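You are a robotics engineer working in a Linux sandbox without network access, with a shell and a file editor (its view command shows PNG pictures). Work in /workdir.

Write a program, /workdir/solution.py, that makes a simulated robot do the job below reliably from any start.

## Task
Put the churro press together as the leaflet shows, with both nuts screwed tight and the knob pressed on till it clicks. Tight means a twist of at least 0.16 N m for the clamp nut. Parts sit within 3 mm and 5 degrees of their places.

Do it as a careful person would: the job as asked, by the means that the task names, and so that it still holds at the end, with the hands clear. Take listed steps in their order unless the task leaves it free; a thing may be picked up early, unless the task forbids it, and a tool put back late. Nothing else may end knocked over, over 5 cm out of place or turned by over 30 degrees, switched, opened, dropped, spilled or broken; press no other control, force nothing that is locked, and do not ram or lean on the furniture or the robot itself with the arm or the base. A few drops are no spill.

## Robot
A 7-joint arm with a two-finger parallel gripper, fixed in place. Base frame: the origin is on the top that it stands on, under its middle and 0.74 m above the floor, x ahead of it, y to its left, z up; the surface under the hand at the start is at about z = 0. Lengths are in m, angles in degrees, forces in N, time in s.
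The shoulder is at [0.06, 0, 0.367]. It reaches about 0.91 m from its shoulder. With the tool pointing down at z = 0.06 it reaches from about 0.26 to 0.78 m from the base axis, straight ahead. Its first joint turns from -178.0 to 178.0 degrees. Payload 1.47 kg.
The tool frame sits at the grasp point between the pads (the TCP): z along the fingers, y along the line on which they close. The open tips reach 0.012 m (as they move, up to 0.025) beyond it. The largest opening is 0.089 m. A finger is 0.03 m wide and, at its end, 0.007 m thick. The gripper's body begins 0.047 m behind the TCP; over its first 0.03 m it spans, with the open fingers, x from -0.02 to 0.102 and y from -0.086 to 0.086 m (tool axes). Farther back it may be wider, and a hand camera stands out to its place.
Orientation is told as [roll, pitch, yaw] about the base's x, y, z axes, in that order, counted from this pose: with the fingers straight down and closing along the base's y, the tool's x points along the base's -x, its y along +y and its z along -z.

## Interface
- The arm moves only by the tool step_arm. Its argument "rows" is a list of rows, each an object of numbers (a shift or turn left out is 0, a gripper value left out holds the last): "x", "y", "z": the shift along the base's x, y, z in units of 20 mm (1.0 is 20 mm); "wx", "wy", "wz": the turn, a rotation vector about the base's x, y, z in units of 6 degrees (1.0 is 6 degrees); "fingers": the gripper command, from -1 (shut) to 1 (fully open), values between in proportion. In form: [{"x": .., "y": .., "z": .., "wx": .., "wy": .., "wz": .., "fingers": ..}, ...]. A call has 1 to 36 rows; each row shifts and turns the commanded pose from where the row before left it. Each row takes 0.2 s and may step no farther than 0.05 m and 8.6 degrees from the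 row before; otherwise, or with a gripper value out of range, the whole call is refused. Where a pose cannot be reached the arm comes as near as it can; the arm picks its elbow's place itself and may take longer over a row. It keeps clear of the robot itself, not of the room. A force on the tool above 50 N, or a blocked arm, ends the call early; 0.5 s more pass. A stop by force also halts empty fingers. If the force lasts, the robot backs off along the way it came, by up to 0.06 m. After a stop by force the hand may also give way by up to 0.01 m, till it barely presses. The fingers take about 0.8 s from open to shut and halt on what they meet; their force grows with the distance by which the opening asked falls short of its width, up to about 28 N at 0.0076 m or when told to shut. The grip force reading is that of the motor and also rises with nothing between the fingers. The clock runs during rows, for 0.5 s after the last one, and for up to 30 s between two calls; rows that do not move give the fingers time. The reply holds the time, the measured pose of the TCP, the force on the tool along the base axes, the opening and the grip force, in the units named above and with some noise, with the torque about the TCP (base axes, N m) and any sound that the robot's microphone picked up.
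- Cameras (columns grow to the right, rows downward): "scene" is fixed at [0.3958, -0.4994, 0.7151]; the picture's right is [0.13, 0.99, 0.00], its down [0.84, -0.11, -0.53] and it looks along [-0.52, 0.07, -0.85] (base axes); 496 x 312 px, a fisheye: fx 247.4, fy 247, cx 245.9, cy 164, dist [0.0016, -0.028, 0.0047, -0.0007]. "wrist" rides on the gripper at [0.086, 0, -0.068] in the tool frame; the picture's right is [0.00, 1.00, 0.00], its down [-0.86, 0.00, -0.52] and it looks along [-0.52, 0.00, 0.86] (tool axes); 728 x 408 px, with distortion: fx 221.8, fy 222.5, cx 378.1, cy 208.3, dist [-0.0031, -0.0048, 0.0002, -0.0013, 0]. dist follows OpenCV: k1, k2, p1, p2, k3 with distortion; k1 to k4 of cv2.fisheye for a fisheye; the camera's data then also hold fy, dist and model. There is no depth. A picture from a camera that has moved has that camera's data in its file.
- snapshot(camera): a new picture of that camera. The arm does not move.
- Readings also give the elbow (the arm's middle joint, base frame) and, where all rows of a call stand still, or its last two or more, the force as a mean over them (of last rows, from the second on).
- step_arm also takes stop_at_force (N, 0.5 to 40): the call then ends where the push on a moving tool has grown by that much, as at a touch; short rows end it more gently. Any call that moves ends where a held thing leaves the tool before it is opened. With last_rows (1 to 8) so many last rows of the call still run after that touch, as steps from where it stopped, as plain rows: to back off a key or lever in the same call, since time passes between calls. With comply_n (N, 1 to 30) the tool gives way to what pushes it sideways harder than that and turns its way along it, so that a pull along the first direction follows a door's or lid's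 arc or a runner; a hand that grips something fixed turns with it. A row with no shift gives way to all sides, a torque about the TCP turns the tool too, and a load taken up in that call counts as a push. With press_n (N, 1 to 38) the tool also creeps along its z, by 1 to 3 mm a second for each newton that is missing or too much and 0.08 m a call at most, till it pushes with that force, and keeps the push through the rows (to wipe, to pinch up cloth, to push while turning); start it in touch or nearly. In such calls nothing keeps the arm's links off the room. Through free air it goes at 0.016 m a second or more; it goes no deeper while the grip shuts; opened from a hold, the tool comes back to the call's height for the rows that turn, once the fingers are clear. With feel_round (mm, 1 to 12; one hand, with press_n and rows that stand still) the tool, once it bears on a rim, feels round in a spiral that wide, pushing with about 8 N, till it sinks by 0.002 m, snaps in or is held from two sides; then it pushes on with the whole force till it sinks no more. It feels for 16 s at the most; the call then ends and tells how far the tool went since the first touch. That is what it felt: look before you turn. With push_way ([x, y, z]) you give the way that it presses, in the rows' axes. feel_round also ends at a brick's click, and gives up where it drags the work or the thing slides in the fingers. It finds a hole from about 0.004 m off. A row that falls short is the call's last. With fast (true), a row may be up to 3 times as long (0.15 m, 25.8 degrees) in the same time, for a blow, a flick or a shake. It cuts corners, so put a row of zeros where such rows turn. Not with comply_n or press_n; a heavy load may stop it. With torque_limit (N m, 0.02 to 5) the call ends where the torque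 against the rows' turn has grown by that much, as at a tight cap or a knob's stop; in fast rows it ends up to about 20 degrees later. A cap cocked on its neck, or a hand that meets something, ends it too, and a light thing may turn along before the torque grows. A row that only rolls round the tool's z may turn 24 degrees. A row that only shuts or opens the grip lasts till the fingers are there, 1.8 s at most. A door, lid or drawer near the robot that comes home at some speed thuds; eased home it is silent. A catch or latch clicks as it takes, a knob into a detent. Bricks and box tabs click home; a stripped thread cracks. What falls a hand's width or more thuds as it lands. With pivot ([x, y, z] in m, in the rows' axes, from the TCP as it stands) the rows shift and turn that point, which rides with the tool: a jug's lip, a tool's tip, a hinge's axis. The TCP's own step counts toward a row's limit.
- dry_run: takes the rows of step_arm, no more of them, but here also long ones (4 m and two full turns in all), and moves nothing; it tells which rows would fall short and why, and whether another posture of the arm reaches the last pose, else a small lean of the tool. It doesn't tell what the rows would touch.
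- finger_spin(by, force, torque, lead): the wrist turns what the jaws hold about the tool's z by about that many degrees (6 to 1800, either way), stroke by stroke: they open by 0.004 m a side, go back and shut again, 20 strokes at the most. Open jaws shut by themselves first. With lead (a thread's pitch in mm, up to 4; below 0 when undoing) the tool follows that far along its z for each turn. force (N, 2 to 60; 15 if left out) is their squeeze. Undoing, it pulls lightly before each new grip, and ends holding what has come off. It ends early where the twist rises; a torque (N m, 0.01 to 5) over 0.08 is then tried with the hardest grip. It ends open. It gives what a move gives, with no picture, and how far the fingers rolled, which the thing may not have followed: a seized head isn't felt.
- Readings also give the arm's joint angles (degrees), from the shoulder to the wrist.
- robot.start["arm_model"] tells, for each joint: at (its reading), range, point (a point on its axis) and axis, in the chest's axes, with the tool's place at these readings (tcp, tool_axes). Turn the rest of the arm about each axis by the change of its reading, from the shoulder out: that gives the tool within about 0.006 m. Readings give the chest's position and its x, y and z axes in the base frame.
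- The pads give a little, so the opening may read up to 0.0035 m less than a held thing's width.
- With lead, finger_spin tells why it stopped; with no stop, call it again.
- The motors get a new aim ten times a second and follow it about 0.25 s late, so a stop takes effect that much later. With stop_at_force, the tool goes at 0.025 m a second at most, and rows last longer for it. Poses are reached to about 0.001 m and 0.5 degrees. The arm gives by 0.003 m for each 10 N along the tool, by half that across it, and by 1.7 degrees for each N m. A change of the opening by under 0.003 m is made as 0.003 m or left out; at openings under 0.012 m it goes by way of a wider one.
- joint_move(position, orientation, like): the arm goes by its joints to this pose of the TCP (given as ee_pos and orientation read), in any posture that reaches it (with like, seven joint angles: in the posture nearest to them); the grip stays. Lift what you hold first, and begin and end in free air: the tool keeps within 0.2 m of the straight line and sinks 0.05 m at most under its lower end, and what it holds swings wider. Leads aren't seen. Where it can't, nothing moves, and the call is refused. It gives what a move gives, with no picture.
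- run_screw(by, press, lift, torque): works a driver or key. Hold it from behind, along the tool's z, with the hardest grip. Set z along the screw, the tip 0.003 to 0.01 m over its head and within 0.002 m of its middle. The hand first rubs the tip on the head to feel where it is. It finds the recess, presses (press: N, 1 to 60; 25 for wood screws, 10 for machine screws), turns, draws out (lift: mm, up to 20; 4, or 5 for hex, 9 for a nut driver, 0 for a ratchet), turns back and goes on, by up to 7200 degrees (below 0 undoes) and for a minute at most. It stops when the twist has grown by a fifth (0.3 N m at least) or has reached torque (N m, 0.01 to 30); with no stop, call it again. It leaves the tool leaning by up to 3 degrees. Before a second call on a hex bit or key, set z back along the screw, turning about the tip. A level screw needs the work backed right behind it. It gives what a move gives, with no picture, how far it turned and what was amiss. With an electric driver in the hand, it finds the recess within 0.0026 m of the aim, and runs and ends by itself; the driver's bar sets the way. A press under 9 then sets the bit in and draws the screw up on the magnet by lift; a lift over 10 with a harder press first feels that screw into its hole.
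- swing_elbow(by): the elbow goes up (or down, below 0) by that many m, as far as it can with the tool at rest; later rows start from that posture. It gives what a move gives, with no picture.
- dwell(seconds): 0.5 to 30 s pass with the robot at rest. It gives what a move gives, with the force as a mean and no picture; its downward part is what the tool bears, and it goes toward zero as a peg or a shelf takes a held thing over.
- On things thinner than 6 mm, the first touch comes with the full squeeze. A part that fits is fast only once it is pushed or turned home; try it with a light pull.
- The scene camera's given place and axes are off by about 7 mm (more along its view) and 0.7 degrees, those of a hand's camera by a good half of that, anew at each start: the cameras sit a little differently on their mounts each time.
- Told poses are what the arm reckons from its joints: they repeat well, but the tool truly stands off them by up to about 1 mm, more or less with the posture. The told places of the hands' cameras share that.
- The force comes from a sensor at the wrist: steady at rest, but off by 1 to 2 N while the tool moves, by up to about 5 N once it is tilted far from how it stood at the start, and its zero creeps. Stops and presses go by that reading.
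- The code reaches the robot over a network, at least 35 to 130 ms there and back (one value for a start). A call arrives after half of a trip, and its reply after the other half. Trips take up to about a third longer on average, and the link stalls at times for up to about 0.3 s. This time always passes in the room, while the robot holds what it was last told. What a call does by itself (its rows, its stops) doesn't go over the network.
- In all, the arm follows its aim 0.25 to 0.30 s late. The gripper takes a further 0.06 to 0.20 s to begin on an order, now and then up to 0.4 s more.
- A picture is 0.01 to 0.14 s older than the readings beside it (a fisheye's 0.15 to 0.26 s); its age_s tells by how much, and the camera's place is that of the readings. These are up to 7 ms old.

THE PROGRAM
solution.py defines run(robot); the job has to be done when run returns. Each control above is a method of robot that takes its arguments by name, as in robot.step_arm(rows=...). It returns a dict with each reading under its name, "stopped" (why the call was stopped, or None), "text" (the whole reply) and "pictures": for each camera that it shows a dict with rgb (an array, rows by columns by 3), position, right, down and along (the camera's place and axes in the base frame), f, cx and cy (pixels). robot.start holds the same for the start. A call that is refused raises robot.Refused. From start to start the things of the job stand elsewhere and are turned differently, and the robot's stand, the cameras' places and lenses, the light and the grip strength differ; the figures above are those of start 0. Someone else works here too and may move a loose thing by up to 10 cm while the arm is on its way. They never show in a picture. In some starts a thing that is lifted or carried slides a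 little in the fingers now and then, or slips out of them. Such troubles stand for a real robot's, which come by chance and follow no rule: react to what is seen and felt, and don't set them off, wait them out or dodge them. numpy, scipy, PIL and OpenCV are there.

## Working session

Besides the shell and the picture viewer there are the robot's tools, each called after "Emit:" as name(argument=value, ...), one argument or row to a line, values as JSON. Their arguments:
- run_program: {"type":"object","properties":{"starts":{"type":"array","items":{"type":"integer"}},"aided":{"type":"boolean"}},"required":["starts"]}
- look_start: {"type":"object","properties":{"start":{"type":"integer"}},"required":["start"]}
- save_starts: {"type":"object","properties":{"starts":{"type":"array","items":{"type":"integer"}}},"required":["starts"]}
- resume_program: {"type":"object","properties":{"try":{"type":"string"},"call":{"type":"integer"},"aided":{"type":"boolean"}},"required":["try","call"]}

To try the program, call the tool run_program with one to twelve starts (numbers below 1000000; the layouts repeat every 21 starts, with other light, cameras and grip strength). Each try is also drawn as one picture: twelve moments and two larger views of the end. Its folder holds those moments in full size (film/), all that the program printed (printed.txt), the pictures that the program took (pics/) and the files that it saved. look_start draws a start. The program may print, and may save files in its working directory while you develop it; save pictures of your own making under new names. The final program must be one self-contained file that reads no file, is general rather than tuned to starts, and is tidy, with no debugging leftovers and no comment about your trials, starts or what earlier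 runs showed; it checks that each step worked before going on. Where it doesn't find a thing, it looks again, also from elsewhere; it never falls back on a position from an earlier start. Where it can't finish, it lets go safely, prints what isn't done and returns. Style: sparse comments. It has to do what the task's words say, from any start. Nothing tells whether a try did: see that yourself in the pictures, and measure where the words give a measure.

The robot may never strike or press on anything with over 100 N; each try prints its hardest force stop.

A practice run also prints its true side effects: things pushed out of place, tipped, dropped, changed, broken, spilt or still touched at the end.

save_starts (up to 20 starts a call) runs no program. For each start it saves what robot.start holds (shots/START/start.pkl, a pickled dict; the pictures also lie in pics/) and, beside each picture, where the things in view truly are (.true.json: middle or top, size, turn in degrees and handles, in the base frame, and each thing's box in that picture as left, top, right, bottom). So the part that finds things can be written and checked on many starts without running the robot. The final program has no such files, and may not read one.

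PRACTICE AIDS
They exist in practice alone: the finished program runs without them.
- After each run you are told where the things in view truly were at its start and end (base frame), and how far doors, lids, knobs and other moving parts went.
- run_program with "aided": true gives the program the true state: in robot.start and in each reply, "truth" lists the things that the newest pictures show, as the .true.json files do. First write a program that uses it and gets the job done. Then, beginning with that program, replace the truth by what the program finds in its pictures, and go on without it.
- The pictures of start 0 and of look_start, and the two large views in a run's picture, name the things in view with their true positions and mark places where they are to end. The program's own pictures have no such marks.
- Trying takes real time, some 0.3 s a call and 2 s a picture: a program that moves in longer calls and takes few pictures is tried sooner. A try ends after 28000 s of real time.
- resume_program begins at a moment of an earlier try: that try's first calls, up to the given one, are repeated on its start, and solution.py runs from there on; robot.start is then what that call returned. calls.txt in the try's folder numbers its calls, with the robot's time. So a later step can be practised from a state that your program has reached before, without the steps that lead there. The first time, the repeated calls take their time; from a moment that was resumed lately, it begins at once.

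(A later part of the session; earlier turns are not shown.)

Emit:
run_program(
  starts=[284,287,289,302,303,304,305,306,307,308,309,310],
  aided=true,
)

```text
start 284: the program ran to its end; ended at 1525 s after 743 calls; force stops 0; side effects: none; picture: runs/056_start284/film.png
truly, at the start (base frame, m): press stand middle [0.289, 0.213, 0.122], turned -81.0 degrees; drip pan middle [0.432, 0.234, 0.009], turned -2.0 degrees; bridge plate middle [0.098, 0.463, 0.006], turned -113.0 degrees; nozzle holder middle [0.306, 0.69, 0.022], turned 26.0 degrees; star nozzle middle [0.323, 0.436, 0.019], turned 97.0 degrees; seal ring middle [0.33, 0.519, 0.004], turned -126.0 degrees; dough barrel middle [0.504, 0.039, 0.055], turned 69.0 degrees; dough plunger middle [0.462, 0.145, 0.076], turned -100.0 degrees; guide bar middle [0.253, -0.129, 0.007], turned 97.0 degrees; stop collar middle [0.458, -0.034, 0.006], turned 13.0 degrees; clamp nut middle [0.446, 0.341, 0.008], turned 76.0 degrees; clamp nut middle [0.378, -0.215, 0.008], turned 120.0 degrees; palm knob middle [0.384, 0.048, 0.017], turned 169.0 degrees
truly, at the end (base frame, m): press stand middle [0.288, 0.213, 0.122], turned -81.0 degrees; drip pan middle [0.289, 0.215, 0.024], turned -81.0 degrees; bridge plate middle [0.287, 0.214, 0.081], turned -81.0 degrees; nozzle holder middle [0.288, 0.214, 0.095], turned 122.0 degrees; dough barrel middle [0.289, 0.214, 0.163], turned 104.0 degrees; dough plunger middle [0.288, 0.214, 0.184], turned -82.0 degrees; guide bar middle [0.289, 0.214, 0.225], turned -81.0 degrees; stop collar middle [0.289, 0.214, 0.238], turned 64.0 degrees; clamp nut middle [0.3, 0.136, 0.24], turned -151.0 degrees; clamp nut middle [0.276, 0.29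, 0.24], turned 116.0 degrees; palm knob middle [0.288, 0.214, 0.265], turned -157.0 degrees
drill plate [0.24 0.36 0.14]
Setback with the plate: the part slipped out of the fingers.
drill holder [0.33 0.38 0.12]
Setback with the holder: the part slipped out of the fingers.
drill barrel [0.48 0.07 0.22]
Setback with the barrel: the part slipped out of the fingers.
drill second nut [0.4  0.14 0.14]
Setback with the second nut: the part slipped out of the fingers.
The churro press is put together.

start 287: the program ran to its end; ended at 1544 s after 728 calls; force stops 0; side effects: none; picture: runs/056_start287/film.png
truly, at the start (base frame, m): press stand middle [0.268, -0.135, 0.122], turned -97.0 degrees; drip pan middle [0.335, 0.065, 0.009], turned 96.0 degrees; bridge plate middle [0.199, 0.141, 0.006], turned -90.0 degrees; nozzle holder middle [0.295, 0.172, 0.022], turned -78.0 degrees; star nozzle middle [0.199, 0.288, 0.019], turned -138.0 degrees; seal ring middle [0.333, 0.271, 0.004], turned -47.0 degrees; dough barrel middle [0.189, -0.402, 0.055], turned 49.0 degrees; dough plunger middle [0.278, -0.434, 0.076], turned -180.0 degrees; guide bar middle [0.067, -0.336, 0.007], turned -71.0 degrees; stop collar middle [0.439, -0.144, 0.006], turned -85.0 degrees; clamp nut middle [0.315, 0.368, 0.008], turned -167.0 degrees; clamp nut middle [0.369, -0.297, 0.008], turned -32.0 degrees; palm knob middle [0.436, -0.369, 0.017], turned -125.0 degrees; churro press leaflet middle [0.564, 0.144, 0.133], turned -90.0 degrees; nozzle rest middle [0.405, 0.09, 0.016], turned 90.0 degrees
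truly, at the end (base frame, m): press stand middle [0.267, -0.135, 0.122], turned -97.0 degrees; drip pan middle [0.267, -0.135, 0.024], turned -97.0 degrees; bridge plate middle [0.268, -0.135, 0.081], turned 83.0 degrees; nozzle holder middle [0.269, -0.136, 0.095], turned -155.0 degrees; dough barrel middle [0.269, -0.135, 0.163], turned 88.0 degrees; guide bar middle [0.268, -0.135, 0.225], turned -97.0 degrees; stop collar middle [0.268, -0.135, 0.238], turned -98.0 degrees; clamp nut middle [0.277, -0.057, 0.24], turned 163.0 degrees; clamp nut middle [0.258, -0.212, 0.24], turned 42.0 degrees; palm knob middle [0.268, -0.135, 0.265], turned -111.0 degrees
drill pan [0.34 0.07 0.11]
Setback with the pan: the part slipped out of the fingers.
drill nozzle [0.38 0.01 0.12]
Setback with the nozzle: the part slipped out of the fingers.
drill plunger [ 0.33 -0.2   0.26]
Setback with the plunger: the part slipped out of the fingers.
drill bar [ 0.18 -0.31  0.25]
Setback with the bar: the part slipped out of the fingers.
The churro press is put together.

start 289: the program ran to its end; ended at 964 s after 551 calls; force stops 0; side effects: none; picture: runs/056_start289/film.png
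truly, at the start (base frame, m): press stand middle [0.321, -0.305, 0.122], turned -156.0 degrees; drip pan middle [0.318, -0.129, 0.009], turned 144.0 degrees; bridge plate middle [0.188, -0.041, 0.006], turned -111.0 degrees; nozzle holder middle [0.31, 0.077, 0.022], turned -169.0 degrees; star nozzle middle [0.323, -0.022, 0.019], turned -20.0 degrees; seal ring middle [0.399, 0.093, 0.004], turned -40.0 degrees; dough barrel middle [0.513, -0.357, 0.055], turned -176.0 degrees; dough plunger middle [0.501, -0.568, 0.076], turned 59.0 degrees; guide bar middle [0.042, -0.342, 0.007], turned 33.0 degrees; stop collar middle [0.445, -0.457, 0.006], turned 112.0 degrees; clamp nut middle [0.245, 0.209, 0.008], turned -94.0 degrees; clamp nut middle [0.347, -0.483, 0.008], turned 61.0 degrees; palm knob middle [0.279, -0.474, 0.017], turned 105.0 degrees
truly, at the end (base frame, m): press stand middle [0.321, -0.305, 0.122], turned -156.0 degrees; drip pan middle [0.322, -0.305, 0.024], turned -157.0 degrees; bridge plate middle [0.322, -0.305, 0.081], turned -156.0 degrees; nozzle holder middle [0.321, -0.305, 0.095], turned 149.0 degrees; star nozzle middle [0.366, -0.265, 0.031], turned -29.0 degrees; seal ring middle [0.399, 0.093, 0.004], turned -40.0 degrees; dough barrel middle [0.513, -0.357, 0.055], turned -176.0 degrees; dough plunger middle [0.501, -0.568, 0.076], turned 59.0 degrees; guide bar middle [0.042, -0.342, 0.007], turned 33.0 degrees; stop collar middle [0.445, -0.457, 0.006], turned 112.0 degrees; clamp nut middle [0.245, 0.209, 0.008], turned -94.0 degrees; clamp nut middle [0.347, -0.483, 0.008], turned 61.0 degrees; palm knob middle [0.279, -0.474, 0.017], turned 105.0 degrees
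Setback with the pan: the part slipped out of the fingers.
drill nozzle [ 0.36 -0.23  0.22]
Setback with the nozzle: the part slipped out of the fingers.
Setback with the nozzle: there is no room to take the nozzle.
Setback with the nozzle: there is no room to take the nozzle.
Setback with the nozzle: there is no room to take the nozzle.
Stopped: the nozzle is not to be seen. Not fitted: nozzle, ring, barrel, plunger, bar, first nut, second nut, collar, knob.

start 302: the program ran to its end; ended at 1791 s after 898 calls; force stops 0; side effects: none; picture: runs/056_start302/film.png
truly, at the start (base frame, m): press stand middle [0.284, -0.351, 0.122], turned -85.0 degrees; drip pan middle [0.285, -0.087, 0.009], turned 98.0 degrees; bridge plate middle [0.123, -0.221, 0.006], turned -89.0 degrees; nozzle holder middle [0.406, 0.045, 0.022], turned 144.0 degrees; star nozzle middle [0.411, -0.26, 0.019], turned -69.0 degrees; seal ring middle [0.425, -0.087, 0.004], turned 131.0 degrees; dough barrel middle [0.43, -0.493, 0.055], turned -163.0 degrees; dough plunger middle [0.422, -0.719, 0.076], turned -128.0 degrees; guide bar middle [0.078, -0.524, 0.007], turned 14.0 degrees; stop collar middle [0.239, -0.614, 0.006], turned -107.0 degrees; clamp nut middle [0.184, -0.011, 0.008], turned -91.0 degrees; clamp nut middle [0.24, -0.528, 0.008], turned -41.0 degrees; palm knob middle [0.326, -0.522, 0.017], turned 167.0 degrees; nozzle rest middle [0.405, -0.16, 0.016], turned 90.0 degrees
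truly, at the end (base frame, m): press stand middle [0.283, -0.351, 0.122], turned -85.0 degrees; drip pan middle [0.283, -0.35, 0.024], turned 95.0 degrees; bridge plate middle [0.284, -0.35, 0.081], turned -85.0 degrees; nozzle holder middle [0.283, -0.35, 0.095], turned 69.0 degrees; dough barrel middle [0.284, -0.35, 0.163], turned -168.0 degrees; guide bar middle [0.284, -0.351, 0.225], turned 95.0 degrees; stop collar middle [0.284, -0.35, 0.238], turned -91.0 degrees; clamp nut middle [0.277, -0.273, 0.24], turned -171.0 degrees; clamp nut middle [0.29, -0.429, 0.24], turned 43.0 degrees; palm knob middle [0.284, -0.35, 0.265], turned 171.0 degrees
drill plate [ 0.08 -0.23  0.16]
Setback with the plate: the part slipped out of the fingers.
drill nozzle [ 0.38 -0.29  0.18]
Setback with the nozzle: the part slipped out of the fingers.
drill plunger [ 0.45 -0.55  0.23]
Setback with the plunger: the part slipped out of the fingers.
drill bar [ 0.15 -0.49  0.1 ]
Setback with the bar: the part slipped out of the fingers.
The churro press is put together.

start 303: the program ran to its end; ended at 504 s after 328 calls; force stops 0; side effects: none; picture: runs/056_start303/film.png
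truly, at the start (base frame, m): press stand middle [0.51, -0.132, 0.122], turned -48.0 degrees; drip pan middle [0.362, -0.018, 0.009], turned -35.0 degrees; bridge plate middle [0.24, -0.079, 0.006], turned -66.0 degrees; nozzle holder middle [0.191, 0.185, 0.022], turned 144.0 degrees; star nozzle middle [0.594, -0.03, 0.019], turned 74.0 degrees; seal ring middle [0.393, 0.117, 0.004], turned -43.0 degrees; dough barrel middle [0.454, -0.336, 0.055], turned -157.0 degrees; dough plunger middle [0.839, -0.271, 0.076], turned -11.0 degrees; guide bar middle [0.639, -0.461, 0.007], turned -116.0 degrees; stop collar middle [0.633, -0.279, 0.006], turned 22.0 degrees; clamp nut middle [0.415, 0.224, 0.008], turned 118.0 degrees; clamp nut middle [0.762, -0.329, 0.008], turned -53.0 degrees; palm knob middle [0.716, -0.092, 0.017], turned -111.0 degrees; churro press leaflet middle [0.612, 0.234, 0.133], turned -45.0 degrees; nozzle rest middle [0.47, 0.103, 0.016], turned 135.0 degrees
truly, at the end (base frame, m): press stand middle [0.51, -0.132, 0.122], turned -48.0 degrees; drip pan middle [0.509, -0.132, 0.024], turned 132.0 degrees; bridge plate middle [0.51, -0.131, 0.081], turned -48.0 degrees; nozzle holder middle [0.12, 0.12, 0.022], turned 144.0 degrees; star nozzle middle [0.594, -0.03, 0.019], turned 74.0 degrees; seal ring middle [0.393, 0.117, 0.004], turned -43.0 degrees; dough barrel middle [0.454, -0.336, 0.055], turned -157.0 degrees; dough plunger middle [0.839, -0.271, 0.076], turned -11.0 degrees; guide bar middle [0.639, -0.461, 0.007], turned -116.0 degrees; stop collar middle [0.633, -0.279, 0.006], turned 22.0 degrees; clamp nut middle [0.762, -0.329, 0.008], turned -53.0 degrees; palm knob middle [0.716, -0.092, 0.017], turned -111.0 degrees
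drill plate [ 0.37 -0.1   0.25]
Setback with the plate: the part slipped out of the fingers.
Setback with the holder: there is no room to take the holder.
Setback with the holder: there is no room to take the holder.
Setback with the holder: there is no room to take the holder.
Stopped: the holder is not to be seen. Not fitted: holder, nozzle, ring, barrel, plunger, bar, first nut, second nut, collar, knob.

start 304: the program ran to its end; ended at 2687 s after 1062 calls; force stops 0; side effects: none; picture: runs/056_start304/film.png
truly, at the start (base frame, m): press stand middle [0.291, -0.044, 0.122], turned -84.0 degrees; drip pan middle [0.396, 0.307, 0.009], turned -168.0 degrees; bridge plate middle [0.176, 0.216, 0.006], turned -77.0 degrees; nozzle holder middle [0.462, 0.411, 0.022], turned -164.0 degrees; star nozzle middle [0.43, 0.014, 0.019], turned -77.0 degrees; seal ring middle [0.341, 0.203, 0.004], turned 173.0 degrees; dough barrel middle [0.442, -0.122, 0.055], turned -171.0 degrees; dough plunger middle [0.212, -0.212, 0.076], turned 113.0 degrees; guide bar middle [0.236, -0.447, 0.007], turned -105.0 degrees; stop collar middle [0.503, -0.152, 0.006], turned -94.0 degrees; clamp nut middle [0.264, 0.205, 0.008], turned -18.0 degrees; clamp nut middle [0.278, -0.217, 0.008], turned 119.0 degrees; palm knob middle [0.357, -0.251, 0.017], turned -136.0 degrees; nozzle rest middle [0.405, 0.14, 0.016], turned 90.0 degrees; churro press leaflet middle [0.598, 0.148, 0.133], turned -90.0 degrees
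truly, at the end (base frame, m): press stand middle [0.292, -0.044, 0.122], turned -84.0 degrees; drip pan middle [0.432, -0.019, 0.009], turned 115.0 degrees; bridge plate middle [0.176, 0.216, 0.006], turned -77.0 degrees; nozzle holder middle [0.462, 0.411, 0.022], turned -164.0 degrees; star nozzle middle [0.45, 0.03, 0.019], turned -80.0 degrees; seal ring middle [0.341, 0.203, 0.004], turned 173.0 degrees; dough barrel middle [0.442, -0.122, 0.055], turned -171.0 degrees; dough plunger middle [0.212, -0.212, 0.076], turned 113.0 degrees; guide bar middle [0.236, -0.447, 0.007], turned -105.0 degrees; stop collar middle [0.503, -0.152, 0.006], turned -94.0 degrees; clamp nut middle [0.264, 0.205, 0.008], turned -18.0 degrees; clamp nut middle [0.278, -0.217, 0.008], turned 119.0 degrees; palm knob middle [0.357, -0.251, 0.017], turned -136.0 degrees; churro press leaflet middle [0.598, 0.148, 0.133], turned -90.0 degrees; nozzle rest middle [0.405, 0.14, 0.016], turned 90.0 degrees
drill pan [ 0.38 -0.05  0.11]
Setback with the pan: the part slipped out of the fingers.
Setback with the pan: the pan could not be taken.
Setback with the pan: the pan could not be taken.
Setback with the pan: the pan could not be taken.
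Setback with the pan: the pan could not be taken.
Setback with the pan: the pan could not be taken.
Setback with the pan: the pan could not be taken.
Stopped: the pan could not be taken. Not fitted: pan, plate, holder, nozzle, ring, barrel, plunger, bar, first nut, second nut, collar, knob.

start 305: the program ran to its end; ended at 1010 s after 606 calls; force stops 0; side effects: none; picture: runs/056_start305/film.png
truly, at the start (base frame, m): press stand middle [0.289, 0.213, 0.122], turned -81.0 degrees; drip pan middle [0.432, 0.234, 0.009], turned -2.0 degrees; bridge plate middle [0.098, 0.463, 0.006], turned -113.0 degrees; nozzle holder middle [0.306, 0.69, 0.022], turned 26.0 degrees; star nozzle middle [0.323, 0.436, 0.019], turned 97.0 degrees; seal ring middle [0.33, 0.519, 0.004], turned -126.0 degrees; dough barrel middle [0.504, 0.039, 0.055], turned 69.0 degrees; dough plunger middle [0.462, 0.145, 0.076], turned -100.0 degrees; guide bar middle [0.253, -0.129, 0.007], turned 97.0 degrees; stop collar middle [0.458, -0.034, 0.006], turned 13.0 degrees; clamp nut middle [0.446, 0.341, 0.008], turned 76.0 degrees; clamp nut middle [0.378, -0.215, 0.008], turned 120.0 degrees; palm knob middle [0.384, 0.048, 0.017], turned 169.0 degrees; churro press leaflet middle [0.592, 0.44, 0.133], turned -90.0 degrees; nozzle rest middle [0.405, 0.44, 0.016], turned 90.0 degrees
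truly, at the end (base frame, m): press stand middle [0.289, 0.213, 0.122], turned -81.0 degrees; drip pan middle [0.289, 0.212, 0.024], turned -81.0 degrees; bridge plate middle [0.289, 0.213, 0.081], turned -81.0 degrees; nozzle holder middle [0.289, 0.213, 0.095], turned 5.0 degrees; star nozzle middle [0.289, 0.214, 0.082], turned 119.0 degrees; seal ring middle [0.331, 0.324, 0.015], turned -150.0 degrees; dough barrel middle [0.504, 0.039, 0.055], turned 69.0 degrees; dough plunger middle [0.462, 0.145, 0.076], turned -100.0 degrees; guide bar middle [0.253, -0.129, 0.007], turned 97.0 degrees; stop collar middle [0.458, -0.034, 0.006], turned 13.0 degrees; clamp nut middle [0.446, 0.341, 0.008], turned 76.0 degrees; clamp nut middle [0.378, -0.215, 0.008], turned 120.0 degrees; palm knob middle [0.384, 0.048, 0.017], turned 169.0 degrees
drill nozzle [0.32 0.44 0.12]
Setback with the nozzle: the part slipped out of the fingers.
Setback with the nozzle: the part slipped out of the fingers.
drill ring [0.33 0.32 0.27]
Setback with the ring: the part slipped out of the fingers.
Stopped: the ring is not to be seen. Not fitted: ring, barrel, plunger, bar, first nut, second nut, collar, knob.

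start 306: the program ran to its end; ended at 1946 s after 969 calls; force stops 0; side effects: none; picture: runs/056_start306/film.png
truly, at the start (base frame, m): press stand middle [0.445, 0.091, 0.122], turned -141.0 degrees; drip pan middle [0.662, 0.397, 0.009], turned -11.0 degrees; bridge plate middle [0.498, 0.406, 0.006], turned -135.0 degrees; nozzle holder middle [0.779, 0.306, 0.022], turned -153.0 degrees; star nozzle middle [0.553, 0.243, 0.019], turned 87.0 degrees; seal ring middle [0.738, 0.229, 0.004], turned -55.0 degrees; dough barrel middle [0.386, -0.108, 0.055], turned 1.0 degrees; dough plunger middle [0.237, 0.163, 0.076], turned -179.0 degrees; guide bar middle [0.155, -0.144, 0.007], turned 36.0 degrees; stop collar middle [0.2, -0.233, 0.006], turned 150.0 degrees; clamp nut middle [0.57, 0.051, 0.008], turned -150.0 degrees; clamp nut middle [0.312, -0.058, 0.008], turned 57.0 degrees; palm knob middle [0.491, -0.088, 0.017], turned -41.0 degrees; nozzle rest middle [0.668, 0.166, 0.016], turned 45.0 degrees; churro press leaflet middle [0.823, 0.058, 0.133], turned -137.0 degrees
truly, at the end (base frame, m): press stand middle [0.445, 0.09, 0.122], turned -142.0 degrees; drip pan middle [0.444, 0.09, 0.024], turned 38.0 degrees; bridge plate middle [0.444, 0.089, 0.081], turned -142.0 degrees; nozzle holder middle [0.444, 0.09, 0.095], turned -166.0 degrees; dough barrel middle [0.444, 0.09, 0.163], turned 34.0 degrees; guide bar middle [0.444, 0.09, 0.225], turned 38.0 degrees; stop collar middle [0.444, 0.09, 0.238], turned -135.0 degrees; clamp nut middle [0.506, 0.138, 0.24], turned -63.0 degrees; clamp nut middle [0.383, 0.042, 0.24], turned 50.0 degrees; palm knob middle [0.444, 0.089, 0.265], turned -17.0 degrees
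drill holder [0.64 0.33 0.09]
Setback with the holder: the part slipped out of the fingers.
drill nozzle [0.53 0.21 0.18]
Setback with the nozzle: the part slipped out of the fingers.
Setback with the nozzle: the part slipped out of the fingers.
Setback with the ring: the part slipped out of the fingers.
drill barrel [ 0.38 -0.11  0.18]
Setback with the barrel: the part slipped out of the fingers.
drill second nut [ 0.59 -0.14  0.1 ]
Setback with the second nut: the part slipped out of the fingers.
The churro press is put together.

start 307: the program ran to its end; ended at 1681 s after 865 calls; force stops 0; side effects: none; picture: runs/056_start307/film.png
truly, at the start (base frame, m): press stand middle [0.47, -0.129, 0.122], turned -33.0 degrees; drip pan middle [0.318, 0.011, 0.009], turned -41.0 degrees; bridge plate middle [0.2, -0.128, 0.006], turned 141.0 degrees; nozzle holder middle [0.295, 0.142, 0.022], turned 126.0 degrees; star nozzle middle [0.586, -0.024, 0.019], turned -123.0 degrees; seal ring middle [0.177, 0.147, 0.004], turned 92.0 degrees; dough barrel middle [0.714, -0.035, 0.055], turned -73.0 degrees; dough plunger middle [0.72, -0.239, 0.076], turned 70.0 degrees; guide bar middle [0.688, -0.371, 0.007], turned 151.0 degrees; stop collar middle [0.516, -0.339, 0.006], turned -9.0 degrees; clamp nut middle [0.46, 0.063, 0.008], turned 91.0 degrees; clamp nut middle [0.63, -0.108, 0.008], turned 135.0 degrees; palm knob middle [0.802, -0.337, 0.017], turned 20.0 degrees
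truly, at the end (base frame, m): press stand middle [0.47, -0.129, 0.122], turned -33.0 degrees; drip pan middle [0.47, -0.13, 0.024], turned -33.0 degrees; bridge plate middle [0.471, -0.129, 0.081], turned 147.0 degrees; nozzle holder middle [0.471, -0.13, 0.095], turned 93.0 degrees; dough barrel middle [0.47, -0.13, 0.163], turned -86.0 degrees; guide bar middle [0.47, -0.13, 0.225], turned 147.0 degrees; stop collar middle [0.471, -0.131, 0.238], turned 7.0 degrees; clamp nut middle [0.535, -0.172, 0.24], turned -119.0 degrees; clamp nut middle [0.404, -0.087, 0.24], turned -164.0 degrees; palm knob middle [0.47, -0.131, 0.265], turned 66.0 degrees
drill pan [0.33 0.03 0.11]
Setback with the pan: the part slipped out of the fingers.
drill plate [ 0.39 -0.19  0.1 ]
Setback with the plate: the part slipped out of the fingers.
drill ring [0.29 0.4  0.07]
Setback with the ring: the part slipped out of the fingers.
drill first nut [ 0.52 -0.08  0.22]
Setback with the first nut: the part slipped out of the fingers.
The churro press is put together.

start 308: the program ran to its end; ended at 766 s after 450 calls; force stops 0; side effects: none; picture: runs/056_start308/film.png
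truly, at the start (base frame, m): press stand middle [0.268, -0.135, 0.122], turned -97.0 degrees; drip pan middle [0.335, 0.065, 0.009], turned 96.0 degrees; bridge plate middle [0.199, 0.141, 0.006], turned -90.0 degrees; nozzle holder middle [0.295, 0.172, 0.022], turned -78.0 degrees; star nozzle middle [0.199, 0.288, 0.019], turned -138.0 degrees; seal ring middle [0.333, 0.271, 0.004], turned -47.0 degrees; dough barrel middle [0.189, -0.402, 0.055], turned 49.0 degrees; dough plunger middle [0.278, -0.434, 0.076], turned -180.0 degrees; guide bar middle [0.067, -0.336, 0.007], turned -71.0 degrees; stop collar middle [0.439, -0.144, 0.006], turned -85.0 degrees; clamp nut middle [0.315, 0.368, 0.008], turned -167.0 degrees; clamp nut middle [0.369, -0.297, 0.008], turned -32.0 degrees; palm knob middle [0.436, -0.369, 0.017], turned -125.0 degrees
truly, at the end (base frame, m): press stand middle [0.268, -0.135, 0.122], turned -97.0 degrees; drip pan middle [0.268, -0.135, 0.024], turned -97.0 degrees; bridge plate middle [0.268, -0.134, 0.081], turned -97.0 degrees; nozzle holder middle [0.267, -0.133, 0.095], turned -155.0 degrees; star nozzle middle [0.267, -0.132, 0.082], turned 118.0 degrees; seal ring middle [0.267, -0.132, 0.104], turned -136.0 degrees; dough barrel middle [0.322, -0.203, 0.07], turned 87.0 degrees; dough plunger middle [0.278, -0.434, 0.076], turned -180.0 degrees; guide bar middle [0.067, -0.336, 0.007], turned -71.0 degrees; stop collar middle [0.439, -0.144, 0.006], turned -85.0 degrees; clamp nut middle [0.315, 0.368, 0.008], turned -167.0 degrees; clamp nut middle [0.369, -0.297, 0.008], turned -32.0 degrees; palm knob middle [0.436, -0.369, 0.017], turned -125.0 degrees
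drill barrel [ 0.32 -0.2   0.24]
Setback with the barrel: the part slipped out of the fingers.
Setback with the barrel: there is no room to take the barrel.
Setback with the barrel: there is no room to take the barrel.
Setback with the barrel: there is no room to take the barrel.
Setback with the barrel: there is no room to take the barrel.
Setback with the barrel: there is no room to take the barrel.
Setback with the barrel: there is no room to take the barrel.
Stopped: there is no room to take the barrel. Not fitted: barrel, plunger, bar, first nut, second nut, collar, knob.

start 309: the program ran to its end; ended at 1916 s after 908 calls; force stops 0; side effects: none; picture: runs/056_start309/film.png
truly, at the start (base frame, m): press stand middle [0.222, -0.116, 0.122], turned -105.0 degrees; drip pan middle [0.269, 0.072, 0.009], turned -90.0 degrees; bridge plate middle [0.166, 0.156, 0.006], turned -98.0 degrees; nozzle holder middle [0.388, 0.171, 0.022], turned 1.0 degrees; star nozzle middle [0.439, -0.191, 0.019], turned -157.0 degrees; seal ring middle [0.344, 0.334, 0.004], turned -100.0 degrees; dough barrel middle [0.431, -0.322, 0.055], turned -157.0 degrees; dough plunger middle [0.235, -0.571, 0.076], turned 127.0 degrees; guide bar middle [0.162, -0.357, 0.007], turned -105.0 degrees; stop collar middle [0.355, -0.45, 0.006], turned -6.0 degrees; clamp nut middle [0.273, 0.295, 0.008], turned -117.0 degrees; clamp nut middle [0.096, -0.227, 0.008], turned -171.0 degrees; palm knob middle [0.298, -0.322, 0.017], turned 136.0 degrees; churro press leaflet middle [0.542, 0.09, 0.133], turned -90.0 degrees; nozzle rest middle [0.355, 0.09, 0.016], turned 90.0 degrees
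truly, at the end (base frame, m): press stand middle [0.222, -0.116, 0.122], turned -104.0 degrees; drip pan middle [0.221, -0.115, 0.024], turned -105.0 degrees; bridge plate middle [0.221, -0.115, 0.081], turned 76.0 degrees; nozzle holder middle [0.221, -0.115, 0.095], turned 144.0 degrees; dough barrel middle [0.221, -0.116, 0.163], turned 129.0 degrees; guide bar middle [0.221, -0.115, 0.225], turned -104.0 degrees; stop collar middle [0.222, -0.116, 0.238], turned -27.0 degrees; clamp nut middle [0.241, -0.04, 0.24], turned -7.0 degrees; clamp nut middle [0.202, -0.191, 0.24], turned -17.0 degrees; palm knob middle [0.222, -0.116, 0.265], turned 117.0 degrees
drill holder [0.39 0.17 0.09]
Setback with the holder: the part slipped out of the fingers.
drill nozzle [ 0.26 -0.13  0.22]
Setback with the nozzle: the part slipped out of the fingers.
Setback with the nozzle: the part slipped out of the fingers.
drill first nut [ 0.2  -0.29  0.13]
Setback with the first nut: the part slipped out of the fingers.
drill second nut [0.37 0.18 0.1 ]
Setback with the second nut: the part slipped out of the fingers.
The churro press is put together.

start 310: the program ran to its end; ended at 2726 s after 1209 calls; force stops 0; side effects: none; picture: runs/056_start310/film.png
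truly, at the start (base frame, m): press stand middle [0.321, -0.305, 0.122], turned -156.0 degrees; drip pan middle [0.318, -0.129, 0.009], turned 144.0 degrees; bridge plate middle [0.188, -0.041, 0.006], turned -111.0 degrees; nozzle holder middle [0.31, 0.077, 0.022], turned -169.0 degrees; star nozzle middle [0.323, -0.022, 0.019], turned -20.0 degrees; seal ring middle [0.399, 0.093, 0.004], turned -40.0 degrees; dough barrel middle [0.513, -0.357, 0.055], turned -176.0 degrees; dough plunger middle [0.501, -0.568, 0.076], turned 59.0 degrees; guide bar middle [0.042, -0.342, 0.007], turned 33.0 degrees; stop collar middle [0.445, -0.457, 0.006], turned 112.0 degrees; clamp nut middle [0.245, 0.209, 0.008], turned -94.0 degrees; clamp nut middle [0.347, -0.483, 0.008], turned 61.0 degrees; palm knob middle [0.279, -0.474, 0.017], turned 105.0 degrees; nozzle rest middle [0.405, -0.06, 0.016], turned 90.0 degrees; churro press leaflet middle [0.572, 0.008, 0.133], turned -91.0 degrees
truly, at the end (base frame, m): press stand middle [0.321, -0.306, 0.122], turned -157.0 degrees; drip pan middle [0.322, -0.304, 0.024], turned -157.0 degrees; bridge plate middle [0.248, -0.346, 0.021], turned -50.0 degrees; nozzle holder middle [0.31, 0.077, 0.022], turned -169.0 degrees; star nozzle middle [0.323, -0.022, 0.019], turned -20.0 degrees; seal ring middle [0.399, 0.093, 0.004], turned -40.0 degrees; dough barrel middle [0.513, -0.357, 0.055], turned -176.0 degrees; dough plunger middle [0.501, -0.568, 0.076], turned 59.0 degrees; guide bar middle [0.066, -0.309, 0.007], turned 35.0 degrees; stop collar middle [0.445, -0.457, 0.006], turned 112.0 degrees; clamp nut middle [0.245, 0.209, 0.008], turned -94.0 degrees; clamp nut middle [0.455, -0.499, 0.008], turned 103.0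 degrees; palm knob middle [0.279, -0.474, 0.017], turned 105.0 degrees
Setback with the plate: the part slipped out of the fingers.
Setback with the plate: the plate could not be taken.
Setback with the plate: the plate could not be taken.
Setback with the plate: the plate could not be taken.
Setback with the plate: the plate could not be taken.
Setback with the plate: the plate could not be taken.
Stopped: the plate is not to be seen. Not fitted: plate, holder, nozzle, ring, barrel, plunger, bar, first nut, second nut, collar, knob.
```

```bash
cd /workdir; cat dev/story.py; cat dev/vm.py; python3 dev/story.py 056_start310 plate 140 | cut -c1-150 | head -120
```

```text
import sys,re,pickle
run,name=sys.argv[1],sys.argv[2]
for l in open(f'/workdir/runs/{run}/log.txt'):
    l=l.rstrip()
    if m:=re.search(r'picture v(\d+)',l):
        d=pickle.load(open(f'/workdir/runs/{run}/v{m.group(1)}.pkl','rb'))
        ts=[(t['centre'],t['yaw'],t['tilt']) for t in d.get('truth') or [] if name in t['name']]
        if ts!=globals().get('last'): print('      v'+m.group(1),ts)
        last=ts
    elif re.match(r'< (locate|close_on|hover_over None|spot_for|search|drag|verify)|! |> drag|> set_down',l) or 'left the tool' in l or 'thud' in l or 'leant' in l: print(l[:int(sys.argv[3]) if len(sys.argv)>3 else 110])
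import sys,pickle,cv2,numpy as np,glob
# vm.py out cols scale crop(0/1) run:idx,idx ...
out,cols,sc,crop=sys.argv[1],int(sys.argv[2]),float(sys.argv[3]),int(sys.argv[4]); T=[]
for a in sys.argv[5:]:
    run,idx=a.split(':')
    for i in idx.split(','):
        im=pickle.load(open(f'/workdir/runs/{run}/v{int(i):03d}.pkl','rb'))['rgb'][...,::-1]
        if crop: im=im[60:408,190:550]
        im=cv2.resize(im,None,fx=sc,fy=sc,interpolation=cv2.INTER_CUBIC if sc>1 else cv2.INTER_AREA)
        cv2.putText(im,run+':'+i,(3,12),0,.45,(0,255,255)); T.append(im)
while len(T)%cols: T.append(T[0]*0)
cv2.imwrite(out,np.vstack([np.hstack(T[i:i+cols]) for i in range(0,len(T),cols)]))
      v000 [([0.188, -0.041, 0.006], -111.0, 0)]
< locate <317.9 -128.9 0.0 h143.8 t0.0>
< close_on True <0.5 -26.6 30.3 h0.2 t179.6>
< verify True
< locate <188.1 -41.0 0.0 h68.9 t0.0>
      v019 [([0.188, -0.041, 0.008], -111.0, 3)]
< close_on True <1.9 -21.2 30.5 h-179.5 t169.2>
> set_down
< spot_for_held (<108.0 -483.7 26.0 h-158.9 t169.2> ((<223.8 -50.9 74.5 h-111.1 t169.0> <223.8 -50.9 114.5 h-111.1 t169.0> <22
   #95 step_ 6 t 184.2 [0.2664, -0.3752, 0.3141] [-10.6, 0.0, -141.9] F [0.1, 0.2, -0.5] M [-0.01, 0.02, 0.0] op 0.0 22.1 J [-53, 1, -8, 116
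! set_down Failed the part slipped out of the fingers
! take Failed the part slipped out of the fingers
      v020 [([0.24, -0.339, 0.027], -106.0, 15)]
< search True
> drag plate
< drag None
< hover_over None
      v027 [([0.239, -0.342, 0.027], -106.0, 15)]
< locate None
< hover_over None
> drag plate
< drag None
< hover_over None
< locate None
< hover_over None
> drag plate
< drag None
< hover_over None
> drag plate
< drag None
< hover_over None
< locate None
< hover_over None
> drag plate
< drag None
< hover_over None
< locate None
< hover_over None
> drag plate
< drag None
< hover_over None
      v039 [([0.24, -0.343, 0.027], -102.0, 15)]
< locate None
< hover_over None
> drag plate
< drag None
< hover_over None
! take Failed the plate could not be taken
< locate None
< hover_over None
> drag plate
< drag None
< hover_over None
      v049 [([0.241, -0.343, 0.027], -93.0, 15)]
< locate None
< hover_over None
> drag plate
< drag None
< hover_over None
      v052 [([0.245, -0.345, 0.021], -74.0, 0)]
< locate None
< hover_over None
> drag plate
< drag None
< hover_over None
> drag plate
< drag None
< hover_over None
> drag plate
< drag None
< hover_over None
      v055 [([0.244, -0.345, 0.023], -89.0, 4)]
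< locate None
< hover_over None
> drag plate
< drag None
< hover_over None
> drag plate
< drag None
< hover_over None
      v058 [([0.243, -0.345, 0.023], -90.0, 4)]
< locate None
< hover_over None
! take Failed the plate could not be taken
> drag plate
< drag None
< hover_over None
< locate None
< hover_over None
< search True
> drag plate
< drag None
< hover_over None
      v075 [([0.242, -0.344, 0.023], -91.0, 4)]
< locate None
< hover_over None
< search True
> drag plate
< drag None
< hover_over None
      v085 [([0.241, -0.344, 0.022], -92.0, 4)]
< locate None
< hover_over None
> drag plate
< drag None
< hover_over None
> drag plate
< drag None
< hover_over None
      v088 [([0.241, -0.344, 0.022], -93.0, 4)]
< locate None
< hover_over None
> drag plate
< drag None
< hover_over None
      v091 [([0.244, -0.331, 0.021], -78.0, 0)]
< locate None
< hover_over None
> drag plate
< drag None
```

```bash
cd /workdir && awk '/> fit_part holder/{f=1} f' runs/056_start303/log.txt | cut -c1-200 | grep -v "step_\|joint t" | head -100;  python3 dev/story.py 056_start303 holder | grep "^      v" | cut -c1-100 | tail
```

```text
> fit_part holder
> take holder
> hover_over holder ()
   #167 dry every row is in reach
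   #175 picture v035
   #178 picture v036
> locate (v35 v36) holder
  fit <190.6 184.4 0.0 h-0.0 t0.0> inhand <2.7 -1.9 106.7 h-170.2 t179.9> 0.95
  fit <190.6 184.4 0.0 h-0.0 t0.0> inhand <2.7 -1.9 106.7 h-170.2 t179.9> 0.95
< locate <190.6 184.4 0.0 h-0.0 t0.0>
< hover_over (<190.6 184.4 46.1 h-170.2 t180.0> ((0 0) 6.455 0.059 0.025 0.012 True) True)
> close_on holder (<190.6 184.4 46.1 h-170.2 t180.0> ((0 0) 6.455 0.059 0.025 0.012 True) True)
   #182 picture v037
< close_on False <0.0 -22.8 25.9 h-0.1 t179.8>
> hover_over holder (<190.6 184.4 46.1 h-170.2 t180.0>)
   #185 dry every row is in reach
   #187 picture v038
   #190 picture v039
> locate (v38 v39) holder
< locate None
   #193 picture v040
< hover_over None
> hover_over holder (<190.6 184.4 46.1 h-170.2 t180.0> <190.6 184.4 46.1 h-170.3 t180.0>)
> drag holder
! drag Failed there is no room to take the holder
! hover_over Failed there is no room to take the holder
! take Failed there is no room to take the holder
> mend holder
   #194 dwell 1 t 340.8 [0.1902, 0.1845, 0.2796] [0.1, -0.1, -170.2] F [-0.5, -0.3, 0.2] M [0.03, -0.08, 0.0] op 0.0888 0.0 J [53, -51, 2, 164, 2, 67, 43] 
< mend False
> take holder
> hover_over holder ()
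> search holder
> survey 14
   #201 picture v041
   #204 picture v042
   #208 picture v043
   #211 picture v044
   #215 picture v045
   #219 picture v046
   #222 picture v047
< survey (v41 v42 v43 v44 v45 v46 v47)
< search True
> drag holder
! drag Failed there is no room to take the holder
! hover_over Failed there is no room to take the holder
! take Failed there is no room to take the holder
> mend holder
   #223 dwell 1 t 378.4 [0.194, -0.3011, 0.4206] [0.3, 0.2, 156.1] F [-0.6, -0.3, -0.1] M [0.04, -0.08, 0.01] op 0.0888 0.0 J [-56, -30, -7, 129, -4, 80, -38] 
< mend False
> take holder
> hover_over holder ()
> search holder
> survey 14
   #228 picture v048
   #231 picture v049
   #235 picture v050
   #238 picture v051
   #242 picture v052
   #245 picture v053
   #249 picture v054
< survey (v48 v49 v50 v51 v52 v53 v54)
< search True
> drag holder
! drag Failed there is no room to take the holder
! hover_over Failed there is no room to take the holder
! take Failed there is no room to take the holder
> mend holder
   #250 dwell 1 t 409.8 [0.0372, 0.329, 0.4203] [0.0, -0.1, -43.9] F [-0.6, -0.2, 0.2] M [0.02, -0.1, 0.01] op 0.0888 0.0 J [92, -29, 2, 129, 1, 80, -43] 
< mend False
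> take holder
> hover_over holder ()
> search holder
> survey 14
   #255 picture v055
   #258 picture v056
   #262 picture v057
   #265 picture v058
   #269 picture v059
   #273 picture v060
   #276 picture v061
< survey (v55 v56 v57 v58 v59 v60 v61)
> survey -14
   #279 picture v062
   #282 picture v063
   #286 picture v064
   #289 picture v065
   #293 picture v066
   #296 picture v067
   #300 picture v068
< survey (v62 v63 v64 v65 v66 v67 v68)
> survey 0
   #303 picture v069
   #306 picture v070
   #310 picture v071
   #313 picture v072
   #317 picture v073
   REFUSED joint_move it found no way there; nothing moved
   #320 picture v074
   #324 picture v075
      v000 [([0.191, 0.185, 0.022], 144.0, 0)]
      v037 [([0.12, 0.12, 0.022], 144.0, 0)]
```

```bash
cd /workdir && python3 dev/vm.py /tmp/a.png 2 1 0 056_start303:36,38,40,45,46,47; ls runs/056_start303/film | head -20
```

```text
00_0s.png
01_19s.png
02_59s.png
03_76s.png
04_120s.png
05_152s.png
06_192s.png
07_227s.png
08_296s.png
09_353s.png
10_443s.png
11_504s.png
```

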